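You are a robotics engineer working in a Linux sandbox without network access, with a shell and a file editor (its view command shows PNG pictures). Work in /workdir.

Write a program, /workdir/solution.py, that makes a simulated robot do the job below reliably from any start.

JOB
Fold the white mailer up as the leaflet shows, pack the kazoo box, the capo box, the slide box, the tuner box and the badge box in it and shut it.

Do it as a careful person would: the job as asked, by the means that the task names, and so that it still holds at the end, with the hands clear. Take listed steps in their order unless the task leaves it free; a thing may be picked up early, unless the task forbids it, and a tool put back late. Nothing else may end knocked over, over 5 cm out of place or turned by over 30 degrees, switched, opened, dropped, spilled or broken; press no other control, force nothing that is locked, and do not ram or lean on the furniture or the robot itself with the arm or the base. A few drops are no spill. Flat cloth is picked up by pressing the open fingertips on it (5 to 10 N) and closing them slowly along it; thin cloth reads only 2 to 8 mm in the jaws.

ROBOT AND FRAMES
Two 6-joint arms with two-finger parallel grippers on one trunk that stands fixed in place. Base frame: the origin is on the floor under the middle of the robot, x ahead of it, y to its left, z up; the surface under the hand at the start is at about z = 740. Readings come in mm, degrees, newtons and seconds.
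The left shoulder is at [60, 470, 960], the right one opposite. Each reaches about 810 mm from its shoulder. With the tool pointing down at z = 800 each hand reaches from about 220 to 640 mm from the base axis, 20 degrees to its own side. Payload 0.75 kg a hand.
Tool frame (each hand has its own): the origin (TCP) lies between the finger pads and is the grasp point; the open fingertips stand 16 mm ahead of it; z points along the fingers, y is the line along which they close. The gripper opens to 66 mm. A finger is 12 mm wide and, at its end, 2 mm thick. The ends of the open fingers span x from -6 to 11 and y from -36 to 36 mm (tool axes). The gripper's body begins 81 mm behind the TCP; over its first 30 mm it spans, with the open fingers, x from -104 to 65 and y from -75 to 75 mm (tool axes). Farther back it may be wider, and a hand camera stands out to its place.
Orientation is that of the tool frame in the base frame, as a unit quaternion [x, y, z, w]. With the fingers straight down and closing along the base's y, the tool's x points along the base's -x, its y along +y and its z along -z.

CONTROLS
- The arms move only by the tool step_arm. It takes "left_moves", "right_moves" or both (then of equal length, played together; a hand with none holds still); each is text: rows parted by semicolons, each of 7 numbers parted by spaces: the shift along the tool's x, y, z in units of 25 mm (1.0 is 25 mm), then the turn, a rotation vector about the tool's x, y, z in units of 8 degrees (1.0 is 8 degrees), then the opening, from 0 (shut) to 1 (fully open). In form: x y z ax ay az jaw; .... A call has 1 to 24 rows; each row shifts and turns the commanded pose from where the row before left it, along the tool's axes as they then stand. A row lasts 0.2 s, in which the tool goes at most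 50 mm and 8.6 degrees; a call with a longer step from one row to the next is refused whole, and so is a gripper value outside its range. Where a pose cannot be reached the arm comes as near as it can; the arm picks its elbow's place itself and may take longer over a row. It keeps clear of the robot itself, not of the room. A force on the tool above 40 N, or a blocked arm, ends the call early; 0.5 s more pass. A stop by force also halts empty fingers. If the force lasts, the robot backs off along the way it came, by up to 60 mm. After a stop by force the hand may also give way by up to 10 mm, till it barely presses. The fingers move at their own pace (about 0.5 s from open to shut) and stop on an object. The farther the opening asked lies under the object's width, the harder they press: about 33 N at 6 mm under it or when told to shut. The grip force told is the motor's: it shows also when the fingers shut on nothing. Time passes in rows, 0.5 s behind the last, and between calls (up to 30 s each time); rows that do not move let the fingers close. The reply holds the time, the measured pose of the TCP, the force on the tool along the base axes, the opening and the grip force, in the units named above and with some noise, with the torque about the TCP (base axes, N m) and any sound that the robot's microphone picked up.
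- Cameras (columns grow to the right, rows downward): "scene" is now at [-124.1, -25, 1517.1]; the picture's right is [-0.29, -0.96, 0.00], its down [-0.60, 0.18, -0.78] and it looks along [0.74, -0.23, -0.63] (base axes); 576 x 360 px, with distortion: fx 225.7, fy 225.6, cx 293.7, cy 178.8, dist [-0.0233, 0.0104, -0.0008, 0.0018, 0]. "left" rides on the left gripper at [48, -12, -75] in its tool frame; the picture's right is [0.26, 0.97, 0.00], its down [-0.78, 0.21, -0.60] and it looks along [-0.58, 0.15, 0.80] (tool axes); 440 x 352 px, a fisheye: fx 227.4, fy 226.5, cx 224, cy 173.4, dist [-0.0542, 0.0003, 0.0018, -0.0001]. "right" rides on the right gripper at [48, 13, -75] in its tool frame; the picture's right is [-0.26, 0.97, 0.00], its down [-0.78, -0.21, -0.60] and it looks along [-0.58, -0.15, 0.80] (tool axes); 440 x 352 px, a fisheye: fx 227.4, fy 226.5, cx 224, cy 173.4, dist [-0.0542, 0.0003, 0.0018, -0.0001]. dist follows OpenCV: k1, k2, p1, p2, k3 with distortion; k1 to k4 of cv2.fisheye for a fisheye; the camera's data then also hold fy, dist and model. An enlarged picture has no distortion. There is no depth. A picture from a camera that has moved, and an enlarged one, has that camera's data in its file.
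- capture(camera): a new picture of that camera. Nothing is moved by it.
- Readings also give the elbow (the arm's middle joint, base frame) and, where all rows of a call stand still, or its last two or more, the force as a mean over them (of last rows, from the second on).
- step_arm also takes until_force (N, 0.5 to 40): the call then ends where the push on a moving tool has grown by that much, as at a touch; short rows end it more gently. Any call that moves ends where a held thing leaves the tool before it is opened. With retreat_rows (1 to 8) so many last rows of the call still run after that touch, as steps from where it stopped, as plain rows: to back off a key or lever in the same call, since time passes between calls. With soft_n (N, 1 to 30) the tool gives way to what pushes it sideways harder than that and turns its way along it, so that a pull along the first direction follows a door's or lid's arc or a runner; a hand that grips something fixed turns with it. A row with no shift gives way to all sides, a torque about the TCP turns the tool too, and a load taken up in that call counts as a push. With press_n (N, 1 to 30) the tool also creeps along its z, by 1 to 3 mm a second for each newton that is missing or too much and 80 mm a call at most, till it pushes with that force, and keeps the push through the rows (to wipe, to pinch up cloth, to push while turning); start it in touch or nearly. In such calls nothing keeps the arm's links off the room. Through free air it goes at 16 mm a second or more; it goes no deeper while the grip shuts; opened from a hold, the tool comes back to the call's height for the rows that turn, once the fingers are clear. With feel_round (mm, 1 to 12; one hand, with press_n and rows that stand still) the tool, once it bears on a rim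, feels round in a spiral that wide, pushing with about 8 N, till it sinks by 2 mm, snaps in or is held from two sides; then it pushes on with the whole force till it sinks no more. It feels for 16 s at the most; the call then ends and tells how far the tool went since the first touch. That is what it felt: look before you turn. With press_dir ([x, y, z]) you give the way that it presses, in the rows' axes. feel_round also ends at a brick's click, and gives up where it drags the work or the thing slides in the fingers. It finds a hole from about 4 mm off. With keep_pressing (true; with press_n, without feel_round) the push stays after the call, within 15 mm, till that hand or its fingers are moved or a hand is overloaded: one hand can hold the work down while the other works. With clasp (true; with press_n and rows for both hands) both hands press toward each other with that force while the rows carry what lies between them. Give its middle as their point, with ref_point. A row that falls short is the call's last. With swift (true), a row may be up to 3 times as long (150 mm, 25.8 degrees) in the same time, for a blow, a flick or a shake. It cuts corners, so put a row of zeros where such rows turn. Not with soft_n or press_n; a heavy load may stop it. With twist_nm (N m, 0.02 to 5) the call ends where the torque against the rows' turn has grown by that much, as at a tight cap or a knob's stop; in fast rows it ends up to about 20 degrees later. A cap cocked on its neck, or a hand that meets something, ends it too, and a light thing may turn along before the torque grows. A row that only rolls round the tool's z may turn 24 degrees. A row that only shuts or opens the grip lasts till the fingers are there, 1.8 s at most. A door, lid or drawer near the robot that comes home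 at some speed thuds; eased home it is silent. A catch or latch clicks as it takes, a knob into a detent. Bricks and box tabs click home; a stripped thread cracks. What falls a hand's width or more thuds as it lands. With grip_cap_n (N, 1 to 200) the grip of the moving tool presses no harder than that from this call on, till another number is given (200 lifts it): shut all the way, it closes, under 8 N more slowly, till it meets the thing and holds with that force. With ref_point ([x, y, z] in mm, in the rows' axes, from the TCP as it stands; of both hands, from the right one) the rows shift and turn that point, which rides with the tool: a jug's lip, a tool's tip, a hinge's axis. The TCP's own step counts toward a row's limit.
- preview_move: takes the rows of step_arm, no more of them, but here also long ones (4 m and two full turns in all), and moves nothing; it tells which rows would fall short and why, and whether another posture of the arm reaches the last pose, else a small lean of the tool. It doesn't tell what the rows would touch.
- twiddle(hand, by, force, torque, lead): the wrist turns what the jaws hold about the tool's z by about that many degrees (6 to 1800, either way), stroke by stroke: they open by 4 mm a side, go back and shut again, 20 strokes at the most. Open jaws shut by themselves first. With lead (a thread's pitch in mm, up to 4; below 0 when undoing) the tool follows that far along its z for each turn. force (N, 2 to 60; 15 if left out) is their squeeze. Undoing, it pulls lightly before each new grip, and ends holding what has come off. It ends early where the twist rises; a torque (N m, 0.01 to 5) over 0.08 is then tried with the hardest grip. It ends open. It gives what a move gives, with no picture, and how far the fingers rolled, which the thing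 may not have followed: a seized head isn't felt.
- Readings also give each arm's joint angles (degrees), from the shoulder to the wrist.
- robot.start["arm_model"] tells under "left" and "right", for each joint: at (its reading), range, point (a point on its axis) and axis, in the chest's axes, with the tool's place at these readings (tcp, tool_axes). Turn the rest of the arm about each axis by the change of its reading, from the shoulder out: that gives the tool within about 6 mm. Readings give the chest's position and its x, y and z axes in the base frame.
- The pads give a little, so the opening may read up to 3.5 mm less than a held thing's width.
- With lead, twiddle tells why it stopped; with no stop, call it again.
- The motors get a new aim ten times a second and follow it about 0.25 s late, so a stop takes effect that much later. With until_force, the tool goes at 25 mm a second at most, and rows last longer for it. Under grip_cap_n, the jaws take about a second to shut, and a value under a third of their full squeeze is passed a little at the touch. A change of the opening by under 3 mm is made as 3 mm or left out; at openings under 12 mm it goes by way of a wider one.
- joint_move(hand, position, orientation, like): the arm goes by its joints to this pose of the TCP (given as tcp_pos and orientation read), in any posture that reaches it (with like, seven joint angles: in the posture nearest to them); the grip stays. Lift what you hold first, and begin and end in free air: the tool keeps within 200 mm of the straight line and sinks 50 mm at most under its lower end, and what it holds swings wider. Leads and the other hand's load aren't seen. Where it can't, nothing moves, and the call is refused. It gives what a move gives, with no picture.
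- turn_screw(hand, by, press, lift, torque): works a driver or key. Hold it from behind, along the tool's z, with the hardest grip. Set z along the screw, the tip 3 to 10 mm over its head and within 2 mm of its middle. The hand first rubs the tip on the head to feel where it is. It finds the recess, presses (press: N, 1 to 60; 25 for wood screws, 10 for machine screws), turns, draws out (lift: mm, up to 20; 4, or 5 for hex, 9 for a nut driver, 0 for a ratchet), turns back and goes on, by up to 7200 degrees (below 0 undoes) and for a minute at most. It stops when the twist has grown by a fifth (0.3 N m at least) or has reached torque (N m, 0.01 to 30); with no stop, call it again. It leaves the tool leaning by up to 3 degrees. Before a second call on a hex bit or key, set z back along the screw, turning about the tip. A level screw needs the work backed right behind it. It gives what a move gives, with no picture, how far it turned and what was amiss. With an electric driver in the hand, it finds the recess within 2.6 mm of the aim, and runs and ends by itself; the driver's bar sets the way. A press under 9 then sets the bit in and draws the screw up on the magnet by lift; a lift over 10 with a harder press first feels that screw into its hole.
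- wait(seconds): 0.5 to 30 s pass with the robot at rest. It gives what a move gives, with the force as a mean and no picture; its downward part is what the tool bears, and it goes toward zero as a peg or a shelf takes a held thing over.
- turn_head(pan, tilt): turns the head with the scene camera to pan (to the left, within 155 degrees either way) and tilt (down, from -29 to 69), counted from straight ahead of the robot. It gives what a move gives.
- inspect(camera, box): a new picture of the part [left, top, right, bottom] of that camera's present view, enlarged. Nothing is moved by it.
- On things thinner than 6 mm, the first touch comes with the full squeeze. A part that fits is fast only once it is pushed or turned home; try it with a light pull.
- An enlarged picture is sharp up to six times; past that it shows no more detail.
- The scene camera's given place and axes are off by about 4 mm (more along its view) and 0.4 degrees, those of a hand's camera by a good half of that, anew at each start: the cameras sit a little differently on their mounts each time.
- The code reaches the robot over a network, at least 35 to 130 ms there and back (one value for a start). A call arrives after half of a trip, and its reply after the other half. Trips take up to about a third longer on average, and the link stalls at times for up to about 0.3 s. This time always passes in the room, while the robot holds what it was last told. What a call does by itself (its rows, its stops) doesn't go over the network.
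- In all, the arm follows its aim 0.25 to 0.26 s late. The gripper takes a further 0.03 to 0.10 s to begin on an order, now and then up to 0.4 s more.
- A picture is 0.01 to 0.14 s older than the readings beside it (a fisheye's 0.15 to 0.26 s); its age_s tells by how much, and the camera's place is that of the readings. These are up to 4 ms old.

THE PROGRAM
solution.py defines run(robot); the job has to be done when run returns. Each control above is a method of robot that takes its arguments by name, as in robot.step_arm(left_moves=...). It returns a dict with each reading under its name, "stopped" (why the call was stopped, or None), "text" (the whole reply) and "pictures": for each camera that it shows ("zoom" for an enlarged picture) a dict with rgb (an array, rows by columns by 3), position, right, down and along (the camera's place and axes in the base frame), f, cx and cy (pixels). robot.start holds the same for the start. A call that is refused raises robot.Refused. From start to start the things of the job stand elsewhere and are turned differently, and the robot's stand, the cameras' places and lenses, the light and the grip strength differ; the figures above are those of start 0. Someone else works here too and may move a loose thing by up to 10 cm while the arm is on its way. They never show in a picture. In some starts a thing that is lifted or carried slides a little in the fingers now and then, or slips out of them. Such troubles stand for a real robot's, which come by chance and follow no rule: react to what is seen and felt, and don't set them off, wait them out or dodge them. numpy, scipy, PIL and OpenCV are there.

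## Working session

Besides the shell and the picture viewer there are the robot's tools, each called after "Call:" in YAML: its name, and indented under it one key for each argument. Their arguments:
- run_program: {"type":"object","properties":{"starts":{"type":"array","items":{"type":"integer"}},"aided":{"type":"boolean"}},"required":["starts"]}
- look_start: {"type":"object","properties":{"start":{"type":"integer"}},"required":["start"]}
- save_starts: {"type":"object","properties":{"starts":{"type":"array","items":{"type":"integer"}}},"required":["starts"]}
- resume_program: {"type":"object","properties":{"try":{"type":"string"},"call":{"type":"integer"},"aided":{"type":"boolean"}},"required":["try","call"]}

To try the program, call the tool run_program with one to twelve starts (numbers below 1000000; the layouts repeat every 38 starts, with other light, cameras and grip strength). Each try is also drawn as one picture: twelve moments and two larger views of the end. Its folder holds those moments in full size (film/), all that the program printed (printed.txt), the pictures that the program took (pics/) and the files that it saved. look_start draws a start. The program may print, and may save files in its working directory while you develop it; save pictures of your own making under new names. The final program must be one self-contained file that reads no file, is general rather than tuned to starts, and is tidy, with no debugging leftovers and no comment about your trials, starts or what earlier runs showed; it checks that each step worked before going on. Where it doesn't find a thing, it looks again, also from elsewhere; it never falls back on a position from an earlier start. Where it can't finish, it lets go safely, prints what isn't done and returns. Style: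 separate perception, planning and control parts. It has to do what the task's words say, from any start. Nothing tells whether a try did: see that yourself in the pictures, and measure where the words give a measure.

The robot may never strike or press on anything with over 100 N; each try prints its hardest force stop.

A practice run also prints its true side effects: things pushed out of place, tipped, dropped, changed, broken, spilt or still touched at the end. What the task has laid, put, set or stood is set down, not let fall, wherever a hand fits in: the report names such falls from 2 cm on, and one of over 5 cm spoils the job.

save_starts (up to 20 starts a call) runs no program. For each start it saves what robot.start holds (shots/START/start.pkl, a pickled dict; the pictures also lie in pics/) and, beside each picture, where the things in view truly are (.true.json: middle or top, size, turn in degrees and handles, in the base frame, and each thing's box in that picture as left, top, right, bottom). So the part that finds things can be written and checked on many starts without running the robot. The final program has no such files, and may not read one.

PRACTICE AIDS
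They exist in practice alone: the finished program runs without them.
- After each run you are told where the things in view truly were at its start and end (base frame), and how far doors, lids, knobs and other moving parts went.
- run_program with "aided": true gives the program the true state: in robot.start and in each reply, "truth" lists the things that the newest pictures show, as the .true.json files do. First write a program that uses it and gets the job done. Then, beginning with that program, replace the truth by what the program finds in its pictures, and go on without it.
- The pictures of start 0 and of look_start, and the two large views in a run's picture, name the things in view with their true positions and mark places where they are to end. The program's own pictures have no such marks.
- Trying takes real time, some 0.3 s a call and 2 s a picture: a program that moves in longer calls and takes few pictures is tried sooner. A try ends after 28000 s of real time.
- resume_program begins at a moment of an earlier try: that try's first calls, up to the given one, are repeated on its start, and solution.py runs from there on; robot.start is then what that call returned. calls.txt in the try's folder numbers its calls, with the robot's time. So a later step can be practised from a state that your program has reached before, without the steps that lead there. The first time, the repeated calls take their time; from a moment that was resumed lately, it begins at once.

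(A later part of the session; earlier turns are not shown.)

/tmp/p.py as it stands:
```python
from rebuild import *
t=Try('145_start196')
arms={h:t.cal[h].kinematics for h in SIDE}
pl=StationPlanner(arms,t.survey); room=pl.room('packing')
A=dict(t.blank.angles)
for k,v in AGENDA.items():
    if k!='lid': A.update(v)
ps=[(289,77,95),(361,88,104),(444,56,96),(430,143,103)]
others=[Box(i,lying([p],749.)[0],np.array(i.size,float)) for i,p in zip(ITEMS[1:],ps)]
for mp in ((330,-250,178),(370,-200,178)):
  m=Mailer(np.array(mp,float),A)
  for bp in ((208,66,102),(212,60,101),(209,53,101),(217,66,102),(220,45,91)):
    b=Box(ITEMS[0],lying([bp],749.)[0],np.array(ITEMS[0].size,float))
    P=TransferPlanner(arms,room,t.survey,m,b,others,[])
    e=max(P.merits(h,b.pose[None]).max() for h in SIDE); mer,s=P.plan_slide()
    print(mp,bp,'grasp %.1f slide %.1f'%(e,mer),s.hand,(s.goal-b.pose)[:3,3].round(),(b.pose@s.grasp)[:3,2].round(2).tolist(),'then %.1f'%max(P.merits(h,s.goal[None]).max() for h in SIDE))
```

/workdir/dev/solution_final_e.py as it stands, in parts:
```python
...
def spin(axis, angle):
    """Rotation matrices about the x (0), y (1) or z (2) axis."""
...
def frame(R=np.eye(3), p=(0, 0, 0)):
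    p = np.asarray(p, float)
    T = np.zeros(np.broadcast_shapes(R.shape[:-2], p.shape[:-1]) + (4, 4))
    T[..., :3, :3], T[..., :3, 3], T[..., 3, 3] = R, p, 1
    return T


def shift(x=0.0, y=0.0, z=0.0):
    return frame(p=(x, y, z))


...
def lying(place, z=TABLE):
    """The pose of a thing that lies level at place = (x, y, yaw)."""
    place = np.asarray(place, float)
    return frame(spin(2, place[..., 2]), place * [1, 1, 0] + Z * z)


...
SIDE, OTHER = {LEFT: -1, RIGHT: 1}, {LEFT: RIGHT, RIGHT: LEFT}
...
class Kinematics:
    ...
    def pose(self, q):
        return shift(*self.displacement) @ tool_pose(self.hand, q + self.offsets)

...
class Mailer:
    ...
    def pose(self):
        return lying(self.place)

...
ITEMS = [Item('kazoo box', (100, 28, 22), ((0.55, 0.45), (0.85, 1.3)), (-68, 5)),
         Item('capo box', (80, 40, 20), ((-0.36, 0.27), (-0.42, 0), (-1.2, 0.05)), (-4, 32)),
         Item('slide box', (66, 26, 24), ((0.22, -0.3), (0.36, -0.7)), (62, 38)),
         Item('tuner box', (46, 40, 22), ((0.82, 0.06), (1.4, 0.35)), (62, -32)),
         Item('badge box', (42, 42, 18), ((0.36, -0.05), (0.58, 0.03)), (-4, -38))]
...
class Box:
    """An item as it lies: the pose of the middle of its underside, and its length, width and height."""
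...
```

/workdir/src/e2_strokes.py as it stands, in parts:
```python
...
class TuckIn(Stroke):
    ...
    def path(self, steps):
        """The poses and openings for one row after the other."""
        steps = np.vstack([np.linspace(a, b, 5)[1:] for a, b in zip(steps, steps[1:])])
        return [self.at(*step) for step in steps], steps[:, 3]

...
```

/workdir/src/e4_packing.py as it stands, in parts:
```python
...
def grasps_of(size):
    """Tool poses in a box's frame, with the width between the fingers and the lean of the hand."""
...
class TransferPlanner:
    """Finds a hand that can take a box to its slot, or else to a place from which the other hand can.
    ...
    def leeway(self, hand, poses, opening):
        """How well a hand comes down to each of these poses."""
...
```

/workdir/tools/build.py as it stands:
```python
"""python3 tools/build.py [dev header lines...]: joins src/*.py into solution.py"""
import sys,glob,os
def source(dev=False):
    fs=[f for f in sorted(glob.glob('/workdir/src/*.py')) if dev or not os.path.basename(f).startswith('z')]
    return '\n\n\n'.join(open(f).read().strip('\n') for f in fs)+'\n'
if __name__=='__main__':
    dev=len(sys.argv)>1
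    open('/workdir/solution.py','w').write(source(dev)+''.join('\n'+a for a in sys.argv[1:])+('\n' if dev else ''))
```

Call:
run_program:
  starts: [196,44,82,120]
  aided: true

```text
start 196: the program ran to its end; ended at 455 s after 314 calls; force stops 0; side effects: none; picture: runs/147_start196/film.png
truly, at the start (base frame, mm): white mailer middle [302.0, -416.0, 741.0], turned 156.0 degrees; kazoo box middle [217.0, 66.0, 760.0], turned 102.0 degrees; white mailer inside top [301.0, -418.0, 743.0], turned 156.0 degrees; capo box middle [289.0, 77.0, 759.0], turned 95.0 degrees; slide box middle [361.0, 88.0, 761.0], turned 104.0 degrees; tuner box middle [444.0, 56.0, 760.0], turned 96.0 degrees; badge box middle [430.0, 143.0, 758.0], turned 103.0 degrees; mailer leaflet middle [619.0, -315.0, 873.0], turned -74.0 degrees; order board middle [333.0, 84.0, 744.0], turned 99.0 degrees; white mailer left front ear middle [471.0, -363.0, 741.0], turned to -0.0 degrees (shut 90.0, open 0.0); white mailer left side middle [423.0, -471.0, 741.0], turned to 0.0 degrees (shut 90.0, open 0.0); white mailer front wall middle [350.0, -308.0, 741.0], turned to -0.0 degrees (shut 90.0, open 0.0); white mailer wall top middle [362.0, -281.0, 741.0], turned to -0.0 degrees (shut 90.0, open 0.0); white mailer inner wall middle [374.0, -254.0, 741.0], turned to 0.0 degrees (shut 90.0, open 0.0); white mailer left back ear middle [375.0, -578.0, 741.0], turned to 0.0 degrees (shut 90.0, open 0.0); orange cloth middle [607.0, 144.0, 757.0], its own corners [[582.0, 241.0, 741.0], [616.0, 168.0, 741.0], [694.0, 56.0, 741.0], [521.0, 135.0, 741.0]], 29% lying open
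truly, at the end (base frame, mm): white mailer middle [302.0, -416.0, 741.0], turned 156.0 degrees; kazoo box middle [229.0, 39.0, 760.0], turned 110.0 degrees; white mailer inside top [301.0, -418.0, 743.0], turned 156.0 degrees; capo box middle [289.0, 77.0, 759.0], turned 95.0 degrees; slide box middle [354.0, 58.0, 761.0], turned 104.0 degrees; tuner box middle [444.0, 56.0, 760.0], turned 96.0 degrees; badge box middle [430.0, 143.0, 758.0], turned 103.0 degrees; white mailer back wall middle [253.0, -524.0, 741.0], turned to -0.0 degrees (shut 90.0, open 0.0); white mailer left back ear middle [375.0, -578.0, 741.0], turned to 0.0 degrees (shut 90.0, open 0.0); white mailer lid middle [207.0, -628.0, 741.0], turned to -0.0 degrees (shut 90.0, open 0.0); white mailer left side middle [423.0, -471.0, 741.0], turned to 0.0 degrees (shut 90.0, open 0.0); white mailer left lid wing middle [318.0, -681.0, 741.0], turned to 0.0 degrees (shut 90.0, open 0.0); white mailer right lid wing middle [94.0, -581.0, 741.0], turned to 0.0 degrees (shut 90.0, open 0.0); white mailer right side middle [180.0, -362.0, 741.0], turned to 0.0 degrees (shut 90.0, open 0.0); white mailer lid flap middle [163.0, -727.0, 741.0], turned to 0.0 degrees (shut 90.0, open 0.0); white mailer front wall middle [350.0, -308.0, 741.0], turned to -0.0 degrees (shut 90.0, open 0.0)
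truly, parts that move: white mailer left front ear turns from 90 (shut) to 0 (open) degrees: -0 at the start, -0 to -0 on the way, -0 at the end; white mailer left side turns from 90 (shut) to 0 (open) degrees: 0 at the start, 0 to 0 on the way, 0 at the end; white mailer front wall turns from 90 (shut) to 0 (open) degrees: -0 at the start, -0 to -0 on the way, -0 at the end; white mailer wall top turns from 90 (shut) to 0 (open) degrees: -0 at the start, -0 to -0 on the way, -0 at the end; white mailer inner wall turns from 90 (shut) to 0 (open) degrees: 0 at the start, 0 to 0 on the way, 0 at the end; white mailer left back ear turns from 90 (shut) to 0 (open) degrees: 0 at the start, 0 to 0 on the way, 0 at the end; white mailer back wall turns from 90 (shut) to 0 (open) degrees: -0 at the start, -0 to -0 on the way, -0 at the end; white mailer right side turns from 90 (shut) to 0 (open) degrees: 0 at the start, 0 to 0 on the way, 0 at the end
seen [213.1  59.6 100.5] 749.0 true [217.  66. 760. 102.   0.] width 0 @ 140
   left [-0.57, -0.48, -0.67] way [ 44.2 -55.4   0. ]
Setback the kazoo box did not slide
seen [211.9  61.4 100.8] 749.0 true [216.  66. 760. 102.   0.] width 0 @ 173
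   right [-0.54, 0.19, -0.82] way [  52.  -141.7   -9. ]
Setback the kazoo box did not slide
seen [214.2  51.4 101.4] 749.0 true [220.  56. 760. 102.   0.] width 0 @ 221
   left [-0.56, -0.49, -0.67] way [  51.5 -144.4   -9. ]
seen [208.7  52.8 107.7] 749.0 true [214.  60. 760. 109.   0.] width 0 @ 270
   left [-0.71, -0.23, -0.67] way [ 38.8 -46.8   0. ]
Setback the kazoo box did not slide
seen [208.5  52.1 106.8] 749.0 true [214.  60. 760. 108.   0.] width 0 @ 303
   left [-0.55, -0.17, -0.82] way [ 40.7 -44.3   0. ]
slide test only

start 44: the program ran to its end; ended at 265 s after 158 calls; force stops 0; side effects: none; picture: runs/147_start44/film.png
truly, at the start (base frame, mm): white mailer middle [302.0, -416.0, 741.0], turned 156.0 degrees; kazoo box middle [217.0, 66.0, 760.0], turned 102.0 degrees; white mailer inside top [301.0, -418.0, 743.0], turned 156.0 degrees; capo box middle [289.0, 77.0, 759.0], turned 95.0 degrees; slide box middle [361.0, 88.0, 761.0], turned 104.0 degrees; tuner box middle [444.0, 56.0, 760.0], turned 96.0 degrees; badge box middle [430.0, 143.0, 758.0], turned 103.0 degrees; order board middle [333.0, 84.0, 744.0], turned 99.0 degrees; mailer leaflet middle [619.0, -315.0, 873.0], turned -74.0 degrees; white mailer left front ear middle [471.0, -363.0, 741.0], turned to -0.0 degrees (shut 90.0, open 0.0); white mailer front wall middle [350.0, -308.0, 741.0], turned to -0.0 degrees (shut 90.0, open 0.0); white mailer wall top middle [362.0, -281.0, 741.0], turned to -0.0 degrees (shut 90.0, open 0.0); white mailer inner wall middle [374.0, -254.0, 741.0], turned to 0.0 degrees (shut 90.0, open 0.0); white mailer left side middle [423.0, -471.0, 741.0], turned to 0.0 degrees (shut 90.0, open 0.0); orange cloth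 middle [607.0, 144.0, 757.0], its own corners [[582.0, 242.0, 741.0], [616.0, 168.0, 741.0], [694.0, 56.0, 741.0], [521.0, 135.0, 741.0]], 29% lying open; white mailer right front ear middle [228.0, -255.0, 741.0], turned to -0.0 degrees (shut 90.0, open 0.0)
truly, at the end (base frame, mm): white mailer middle [302.0, -416.0, 741.0], turned 156.0 degrees; kazoo box middle [243.0, 7.0, 760.0], turned 106.0 degrees; white mailer inside top [301.0, -418.0, 743.0], turned 156.0 degrees; capo box middle [289.0, 77.0, 759.0], turned 95.0 degrees; slide box middle [361.0, 88.0, 761.0], turned 104.0 degrees; tuner box middle [444.0, 56.0, 760.0], turned 96.0 degrees; badge box middle [430.0, 143.0, 758.0], turned 103.0 degrees; white mailer back wall middle [254.0, -524.0, 741.0], turned to -0.0 degrees (shut 90.0, open 0.0); white mailer left back ear middle [375.0, -578.0, 741.0], turned to 0.0 degrees (shut 90.0, open 0.0); white mailer lid middle [207.0, -628.0, 741.0], turned to -0.0 degrees (shut 90.0, open 0.0); white mailer left lid wing middle [318.0, -681.0, 741.0], turned to 0.0 degrees (shut 90.0, open 0.0); white mailer left side middle [423.0, -471.0, 741.0], turned to 0.0 degrees (shut 90.0, open 0.0); white mailer right lid wing middle [94.0, -581.0, 741.0], turned to 0.0 degrees (shut 90.0, open 0.0); white mailer right side middle [180.0, -362.0, 741.0], turned to 0.0 degrees (shut 90.0, open 0.0); white mailer lid flap middle [163.0, -727.0, 741.0], turned to 0.0 degrees (shut 90.0, open 0.0); white mailer front wall middle [350.0, -308.0, 741.0], turned to -0.0 degrees (shut 90.0, open 0.0)
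truly, parts that move: white mailer left front ear turns from 90 (shut) to 0 (open) degrees: -0 at the start, -0 to -0 on the way, -0 at the end; white mailer front wall turns from 90 (shut) to 0 (open) degrees: -0 at the start, -0 to -0 on the way, -0 at the end; white mailer wall top turns from 90 (shut) to 0 (open) degrees: -0 at the start, -0 to -0 on the way, -0 at the end; white mailer inner wall turns from 90 (shut) to 0 (open) degrees: 0 at the start, 0 to 0 on the way, 0 at the end; white mailer left side turns from 90 (shut) to 0 (open) degrees: 0 at the start, 0 to 0 on the way, 0 at the end; white mailer right front ear turns from 90 (shut) to 0 (open) degrees: -0 at the start, -0 to -0 on the way, -0 at the end; white mailer right side turns from 90 (shut) to 0 (open) degrees: 0 at the start, 0 to 0 on the way, 0 at the end; white mailer back wall turns from 90 (shut) to 0 (open) degrees: -0 at the start, -0 to -0 on the way, -0 at the end
seen [206.5  65.7 101.4] 749.0 true [217.  66. 760. 102.   0.] width 0 @ 136
   right [-0.54, 0.18, -0.82] way [  76.8 -131.8   -9. ]
seen [233.3   2.1 105.9] 749.0 true [243.   7. 760. 106.   0.] width 28.0 @ 156
slide test only

start 82: the program ran to its end; ended at 265 s after 160 calls; force stops 0; side effects: none; picture: runs/147_start82/film.png
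truly, at the start (base frame, mm): white mailer middle [302.0, -416.0, 741.0], turned 156.0 degrees; kazoo box middle [217.0, 66.0, 760.0], turned 102.0 degrees; white mailer inside top [301.0, -418.0, 743.0], turned 156.0 degrees; capo box middle [289.0, 77.0, 759.0], turned 95.0 degrees; slide box middle [361.0, 88.0, 761.0], turned 104.0 degrees; tuner box middle [444.0, 56.0, 760.0], turned 96.0 degrees; badge box middle [430.0, 143.0, 758.0], turned 103.0 degrees; order board middle [333.0, 84.0, 744.0], turned 99.0 degrees; mailer leaflet middle [619.0, -315.0, 873.0], turned -74.0 degrees; white mailer left front ear middle [471.0, -363.0, 741.0], turned to -0.0 degrees (shut 90.0, open 0.0); white mailer left side middle [423.0, -471.0, 741.0], turned to 0.0 degrees (shut 90.0, open 0.0); white mailer front wall middle [350.0, -308.0, 741.0], turned to -0.0 degrees (shut 90.0, open 0.0); white mailer wall top middle [362.0, -281.0, 741.0], turned to -0.0 degrees (shut 90.0, open 0.0); white mailer inner wall middle [374.0, -254.0, 741.0], turned to 0.0 degrees (shut 90.0, open 0.0); white mailer left back ear middle [375.0, -578.0, 741.0], turned to 0.0 degrees (shut 90.0, open 0.0); white mailer back wall middle [253.0, -524.0, 741.0], turned to -0.0 degrees (shut 90.0, open 0.0)
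truly, at the end (base frame, mm): white mailer middle [302.0, -416.0, 741.0], turned 156.0 degrees; kazoo box middle [272.0, -69.0, 751.0], turned 104.0 degrees; white mailer inside top [301.0, -418.0, 743.0], turned 156.0 degrees; capo box middle [289.0, 77.0, 759.0], turned 95.0 degrees; slide box middle [361.0, 88.0, 761.0], turned 104.0 degrees; tuner box middle [444.0, 56.0, 760.0], turned 96.0 degrees; badge box middle [430.0, 143.0, 758.0], turned 103.0 degrees; white mailer back wall middle [253.0, -524.0, 741.0], turned to -0.0 degrees (shut 90.0, open 0.0); white mailer left back ear middle [375.0, -578.0, 741.0], turned to 0.0 degrees (shut 90.0, open 0.0); white mailer lid middle [207.0, -628.0, 741.0], turned to -0.0 degrees (shut 90.0, open 0.0); white mailer left lid wing middle [318.0, -681.0, 741.0], turned to 0.0 degrees (shut 90.0, open 0.0); white mailer left side middle [423.0, -471.0, 741.0], turned to 0.0 degrees (shut 90.0, open 0.0); white mailer right back ear middle [132.0, -469.0, 741.0], turned to 0.0 degrees (shut 90.0, open 0.0); white mailer right lid wing middle [94.0, -581.0, 741.0], turned to 0.0 degrees (shut 90.0, open 0.0); white mailer right side middle [180.0, -362.0, 741.0], turned to 0.0 degrees (shut 90.0, open 0.0); white mailer lid flap middle [163.0, -727.0, 741.0], turned to 0.0 degrees (shut 90.0, open 0.0)
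truly, parts that move: white mailer left front ear turns from 90 (shut) to 0 (open) degrees: -0 at the start, -0 to -0 on the way, -0 at the end; white mailer left side turns from 90 (shut) to 0 (open) degrees: 0 at the start, 0 to 0 on the way, 0 at the end; white mailer front wall turns from 90 (shut) to 0 (open) degrees: -0 at the start, -0 to -0 on the way, -0 at the end; white mailer wall top turns from 90 (shut) to 0 (open) degrees: -0 at the start, -0 to -0 on the way, -0 at the end; white mailer inner wall turns from 90 (shut) to 0 (open) degrees: 0 at the start, 0 to 0 on the way, 0 at the end; white mailer left back ear turns from 90 (shut) to 0 (open) degrees: 0 at the start, 0 to 0 on the way, 0 at the end; white mailer back wall turns from 90 (shut) to 0 (open) degrees: -0 at the start, -0 to -0 on the way, -0 at the end; white mailer right side turns from 90 (shut) to 0 (open) degrees: 0 at the start, 0 to 0 on the way, 0 at the end
seen [208.5  69.2 102.3] 749.0 true [217.  66. 760. 102.   0.] width 0 @ 120
   right [-0.55, 0.17, -0.82] way [  56.9 -140.6   -9. ]
seen [232.6  16.2 101.4] 749.0 true [239.  13. 760. 101.   0.] width 0 @ 141
   right [-0.38, 0.43, -0.82] way [ 37.7 -92.8  -9. ]
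seen [265.5 -64.3 104.1] 740.0 true [272. -69. 751. 104.   0.] width 28.0 @ 159
slide test only

start 120: the program ran to its end; ended at 301 s after 179 calls; force stops 0; side effects: none; picture: runs/147_start120/film.png
truly, at the start (base frame, mm): white mailer middle [302.0, -416.0, 741.0], turned 156.0 degrees; kazoo box middle [217.0, 66.0, 760.0], turned 102.0 degrees; white mailer inside top [301.0, -418.0, 743.0], turned 156.0 degrees; capo box middle [289.0, 77.0, 759.0], turned 95.0 degrees; slide box middle [361.0, 88.0, 761.0], turned 104.0 degrees; tuner box middle [444.0, 56.0, 760.0], turned 96.0 degrees; badge box middle [430.0, 143.0, 758.0], turned 103.0 degrees; mailer leaflet middle [619.0, -315.0, 873.0], turned -74.0 degrees; white mailer left front ear middle [471.0, -363.0, 741.0], turned to -0.0 degrees (shut 90.0, open 0.0); white mailer left side middle [423.0, -471.0, 741.0], turned to 0.0 degrees (shut 90.0, open 0.0); white mailer front wall middle [350.0, -308.0, 741.0], turned to -0.0 degrees (shut 90.0, open 0.0); white mailer wall top middle [362.0, -281.0, 741.0], turned to -0.0 degrees (shut 90.0, open 0.0); white mailer inner wall middle [374.0, -254.0, 741.0], turned to 0.0 degrees (shut 90.0, open 0.0); order board middle [333.0, 84.0, 744.0], turned 99.0 degrees; white mailer left back ear middle [375.0, -578.0, 741.0], turned to 0.0 degrees (shut 90.0, open 0.0); white mailer back wall middle [254.0, -524.0, 741.0], turned to -0.0 degrees (shut 90.0, open 0.0)
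truly, at the end (base frame, mm): white mailer middle [302.0, -416.0, 741.0], turned 156.0 degrees; kazoo box middle [263.0, -66.0, 751.0], turned 104.0 degrees; white mailer inside top [301.0, -418.0, 743.0], turned 156.0 degrees; capo box middle [289.0, 77.0, 759.0], turned 95.0 degrees; slide box middle [361.0, 88.0, 761.0], turned 104.0 degrees; tuner box middle [444.0, 56.0, 760.0], turned 96.0 degrees; badge box middle [430.0, 143.0, 758.0], turned 103.0 degrees; white mailer back wall middle [254.0, -524.0, 741.0], turned to -0.0 degrees (shut 90.0, open 0.0); white mailer left back ear middle [375.0, -578.0, 741.0], turned to 0.0 degrees (shut 90.0, open 0.0); white mailer lid middle [207.0, -628.0, 741.0], turned to -0.0 degrees (shut 90.0, open 0.0); white mailer left lid wing middle [318.0, -681.0, 741.0], turned to 0.0 degrees (shut 90.0, open 0.0); white mailer left side middle [423.0, -471.0, 741.0], turned to 0.0 degrees (shut 90.0, open 0.0); white mailer right lid wing middle [94.0, -581.0, 741.0], turned to 0.0 degrees (shut 90.0, open 0.0); white mailer right side middle [180.0, -362.0, 741.0], turned to 0.0 degrees (shut 90.0, open 0.0); white mailer lid flap middle [163.0, -727.0, 741.0], turned to 0.0 degrees (shut 90.0, open 0.0); white mailer front wall middle [350.0, -308.0, 741.0], turned to -0.0 degrees (shut 90.0, open 0.0)
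truly, parts that move: white mailer left front ear turns from 90 (shut) to 0 (open) degrees: -0 at the start, -0 to -0 on the way, -0 at the end; white mailer left side turns from 90 (shut) to 0 (open) degrees: 0 at the start, 0 to 0 on the way, 0 at the end; white mailer front wall turns from 90 (shut) to 0 (open) degrees: -0 at the start, -0 to -0 on the way, -0 at the end; white mailer wall top turns from 90 (shut) to 0 (open) degrees: -0 at the start, -0 to -0 on the way, -0 at the end; white mailer inner wall turns from 90 (shut) to 0 (open) degrees: 0 at the start, 0 to 0 on the way, 0 at the end; white mailer left back ear turns from 90 (shut) to 0 (open) degrees: 0 at the start, 0 to 0 on the way, 0 at the end; white mailer back wall turns from 90 (shut) to 0 (open) degrees: -0 at the start, -0 to -0 on the way, -0 at the end; white mailer right side turns from 90 (shut) to 0 (open) degrees: 0 at the start, 0 to 0 on the way, 0 at the end
seen [215.9  65.4 101.4] 749.0 true [217.  66. 760. 102.   0.] width 0 @ 141
   right [-0.54, 0.18, -0.82] way [  48.4 -139.2   -9. ]
seen [228.5  13.  101.4] 749.0 true [233.  11. 760. 101.   0.] width 0 @ 160
   right [-0.38, 0.43, -0.82] way [ 37.8 -95.6  -9. ]
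seen [258.9 -65.6 104.1] 740.0 true [263. -66. 751. 104.   0.] width 28.0 @ 178
slide test only
```

```bash
cd /workdir; python3 - <<'EOF'
import cv2, numpy as np, glob, os
num=lambda p:int(os.path.basename(p).split('_')[0])
ims=[]
for d,lo,hi in (('runs/146_start196',138,240),('runs/146_start44',138,215)):
    fs=[p for p in sorted(glob.glob(d+'/pics/*.png'),key=num) if lo<num(p)<hi]
    for a,b,c in zip(fs,fs[1:],fs[2:]):
        if 'zoom' in a and 'zoom' not in b and num(b)==num(a)+1 and num(c)>num(b)+1:
            for p in (a,b):
                i=cv2.resize(cv2.imread(p),(385,300)); cv2.putText(i,d[-3:]+' '+os.path.basename(p),(5,18),0,.6,(0,0,255),2); ims.append(i)
ims=ims[:16]
while len(ims)%4: ims.append(ims[0]*0)
cv2.imwrite('view/a.png',np.vstack([np.hstack(ims[k:k+4]) for k in range(0,len(ims),4)]))
EOF
sed -n '/^class Drag/,/^class /p' src/e2_strokes.py | head -40
```

```text
class Drag(Stroke):
    """Slides the flat blank with shut fingertips pressed on its base."""
    variants = [(heading, lean) for lean in (0, 25, -25) for heading in (0, 90, 180, 270)]

    def __init__(self, stations):
        self.stations = stations

    def at(self, moved, z):
        heading, lean = self.variant
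        R = spin(2, heading)
        return self.base @ moved @ pointing(np.array([0, 70, z]), leaning(lean, R @ X), R @ Y)

    def keys(self):
        above = [self.at(self.stations[0], 80), self.at(self.stations[-1], 80)]
        return above + [self.at(moved, 4) for moved in self.stations]


class FrontRoll(Stroke):
```

View /workdir/view/a.png

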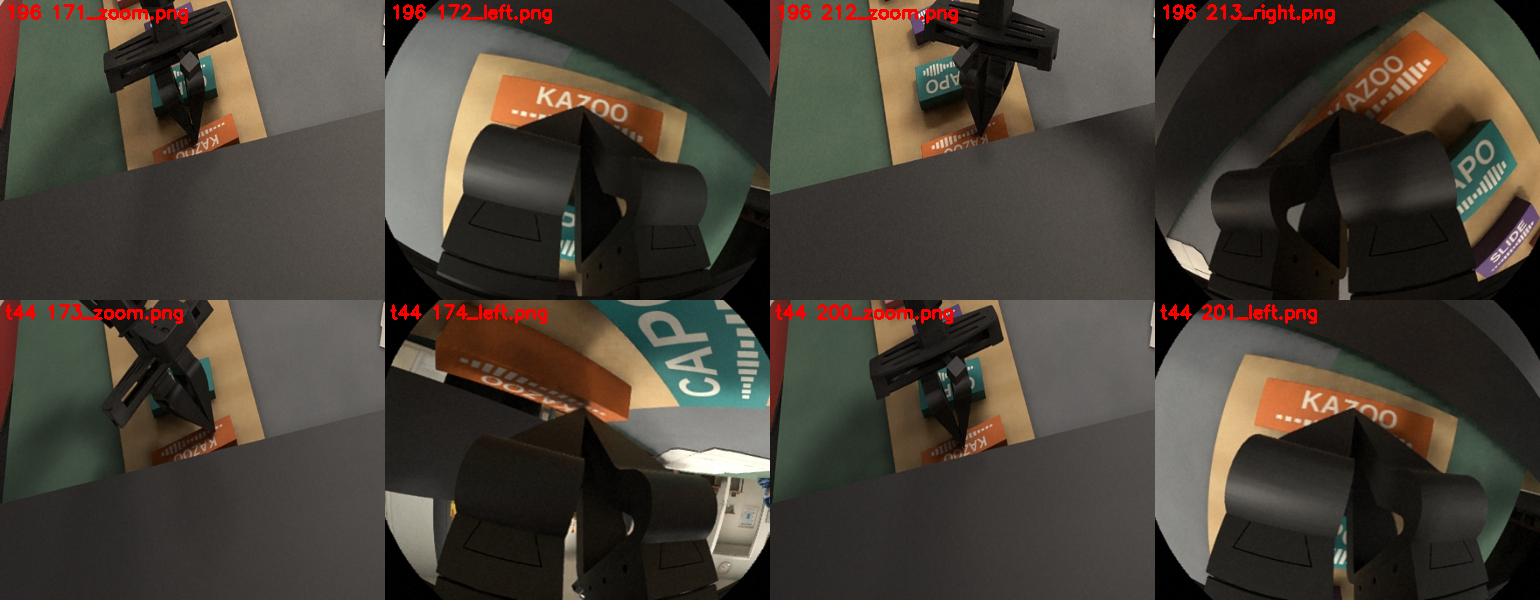

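```bash
cd /workdir/tools; export OMP_NUM_THREADS=1 PYTHONPATH=$PYTHONPATH:.; sed -n '1,/^others=/p' /tmp/p.py > /tmp/q.py; cat >> /tmp/q.py <<'EOF'
m=Mailer(np.array((330,-250,178),float),A)
for bp in ((207,66,102),(212,60,101),(217,66,102)):
    b=Box(ITEMS[0],lying([bp],749.)[0],np.array(ITEMS[0].size,float))
    P=TransferPlanner(arms,room,t.survey,m,b,others,[])
    G,W,L=grasps_of(b.size)
    for h in SIDE:
        out=[]
        for c in (0,10,15,20,25,30,35,40):
            best=(-99,)
            for s in (1,-1):
                T=shift(z=12)@frame(spin(0,s*c))@shift(z=-12)
                l=P.leeway(h,b.pose@T@G,46); best=max(best,(l.max().round(1),L[l.argmax()]))
            out.append('%d:%.1f(%d)'%(c,*best))
        print(bp,h,*out)
EOF
timeout 250 python3 /tmp/q.py
```

```text
left 10 0.19 [ 0.4  0.4  0.5  0.2  3.3 -2.  14.  -2.3  4.2  1.8  1.7 -2.4  0.1  0.  -0.   0.3]
right 13 0.26 [ -1.3   0.2  -0.1   2.6  -0.8  -2.1 -10.5  -7.4   0.8   2.9  -0.1  -1.2   0.1   0.2   0.    0.3]
(207, 66, 102) left 0:-9.8(-35) 10:-9.0(-35) 15:-8.3(45) 20:-8.2(35) 25:-0.8(24) 30:2.2(12) 35:5.3(12) 40:4.8(-24)
(207, 66, 102) right 0:-50.0(-12) 10:-30.8(35) 15:-23.2(35) 20:-8.2(35) 25:-0.8(24) 30:4.8(35) 35:5.2(45) 40:4.8(45)
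(212, 60, 101) left 0:-8.5(-35) 10:-8.3(45) 15:-8.4(45) 20:-8.2(24) 25:0.6(35) 30:4.8(12) 35:3.8(-12) 40:0.5(-24)
(212, 60, 101) right 0:-50.0(-12) 10:-30.8(35) 15:-15.8(35) 20:-8.2(35) 25:2.2(35) 30:5.5(35) 35:7.2(45) 40:4.8(45)
(217, 66, 102) left 0:-8.6(-35) 10:-8.9(45) 15:-8.2(35) 20:2.2(35) 25:4.8(24) 30:4.8(12) 35:1.2(-12) 40:1.7(-35)
(217, 66, 102) right 0:-30.8(54) 10:-15.8(35) 15:-8.2(35) 20:2.2(35) 25:4.8(24) 30:4.2(54) 35:2.2(54) 40:-0.8(54)
```

```bash
cd /workdir; cp dev/solution_final_e.py solution.py; wc -l solution.py; ls dev | tail -20; ls src; nproc
```

```text
3281 solution.py
__pycache__
arm0.py
base.py
fit0.py
model.py
ops.py
rig.py
solution_final_a.py
solution_final_b.py
solution_final_c.py
solution_final_d.py
solution_final_e.py
src_before_tidy
src_final_c
a_geometry.py
b_arms.py
c_mailer.py
d1_pictures.py
d2_tracking.py
d3_boxes.py
e1_room.py
e2_strokes.py
e3_stations.py
e4_packing.py
f_control.py
g1_job.py
g2_folding.py
g3_packing.py
g4_run.py
z_dev.py
zz_exp.py
zzz_slide.py
2
```

```bash
cd /workdir; python3 tools/build.py; awk 'length>120' solution.py; diff dev/solution_final_e.py solution.py; cp solution.py dev/solution_final_f.py; grep -n -i -E "debug|trial|start [0-9]|earlier run|TODO|imwrite|open\(|truth|pickle" solution.py
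```

```text
795a796
>     board |= ndimage.binary_dilation(board, np.ones((9, 1))) & (MAP_X < HIDDEN_BY_TRUNK)[:, None]
2062c2063,2064
<         return self.width and self.width + FINGER_PLAY
---
>         """The fingers' opening over the box, at which the camera sees it between them."""
>         return (self.width or 36) + FINGER_PLAY
2084c2086
<     poses = [pointing(size * [along, 0, 1] + (6 * sind(lean) - 1) * Z,
---
>     poses = [pointing(size * [along, 0, 1] + (6 * sind(lean) - 1) * Z + 4 * np.sign(lean) * spin(2, heading) @ X,
2158c2160
<         """The best way to slide the box, with its merit."""
---
>         """The best way to slide the box, with its merit. A narrow box that is drawn crosswise tends to topple."""
2160c2162
<                          for distance in (30, 50, 75, 100, 125) for heading in range(0, 360, 20)])
---
>                          for distance in (30, 45, 60, 75, 100, 125, 150) for heading in range(0, 360, 10)])
2166c2168,2169
<         worth -= 20 * ((on_board < 0.75) & ~on_table) + np.maximum(6 - room, 0)
---
>         footing = (self.box.size[:2] / 2 - 0.7 * self.box.size[2] * np.abs(unit(ways) @ self.box.pose[:3, :2])).min(1)
>         worth -= 20 * ((on_board < 0.75) & ~on_table) + np.maximum(6 - room, 0) + 1.5 * np.maximum(8 - footing, 0)
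2170c2173
<             for i in np.argsort(-worth)[:8]:
---
>             for i in np.argsort(-worth)[:20]:
3074a3078
>         rig.grip(hand, 0)
```

```bash
cd /workdir/tools; cat dd.sh; export OMP_NUM_THREADS=1 PYTHONPATH=$PYTHONPATH:.; time timeout 280 ./dd.sh 6 21 2>&1 | tail -30
```

```text
#!/bin/bash
# dd.sh starts...: dry runs on two cores, one short line each
cd /workdir/tools; A=(); B=(); i=0; for s in "$@"; do if ((i++%2)); then B+=($s); else A+=($s); fi; done
(timeout 560 python3 dry2.py ${A[@]} > /tmp/o1 2>&1 & if ((${#B[@]})); then timeout 560 python3 dry2.py ${B[@]} > /tmp/o2 2>&1; else : > /tmp/o2; fi; wait)
cat /tmp/o1 /tmp/o2 | sed 's/The mailer is folded, packed and shut./ok/' | uniq | awk '{printf "%s ",$0} /rows/{print ""}' | sed 's/  */ /g' | cut -c1-330 | sort -n
6 ok rS35 r12 r12 r24 r35 l0 r12 rows 5581 calls 547 18s 
21 ok l0 r12 l0 r0 r24 r0 r12 rows 5350 calls 518 12s 
real	0m18.600s
user	0m29.440s
sys	0m0.994s
```

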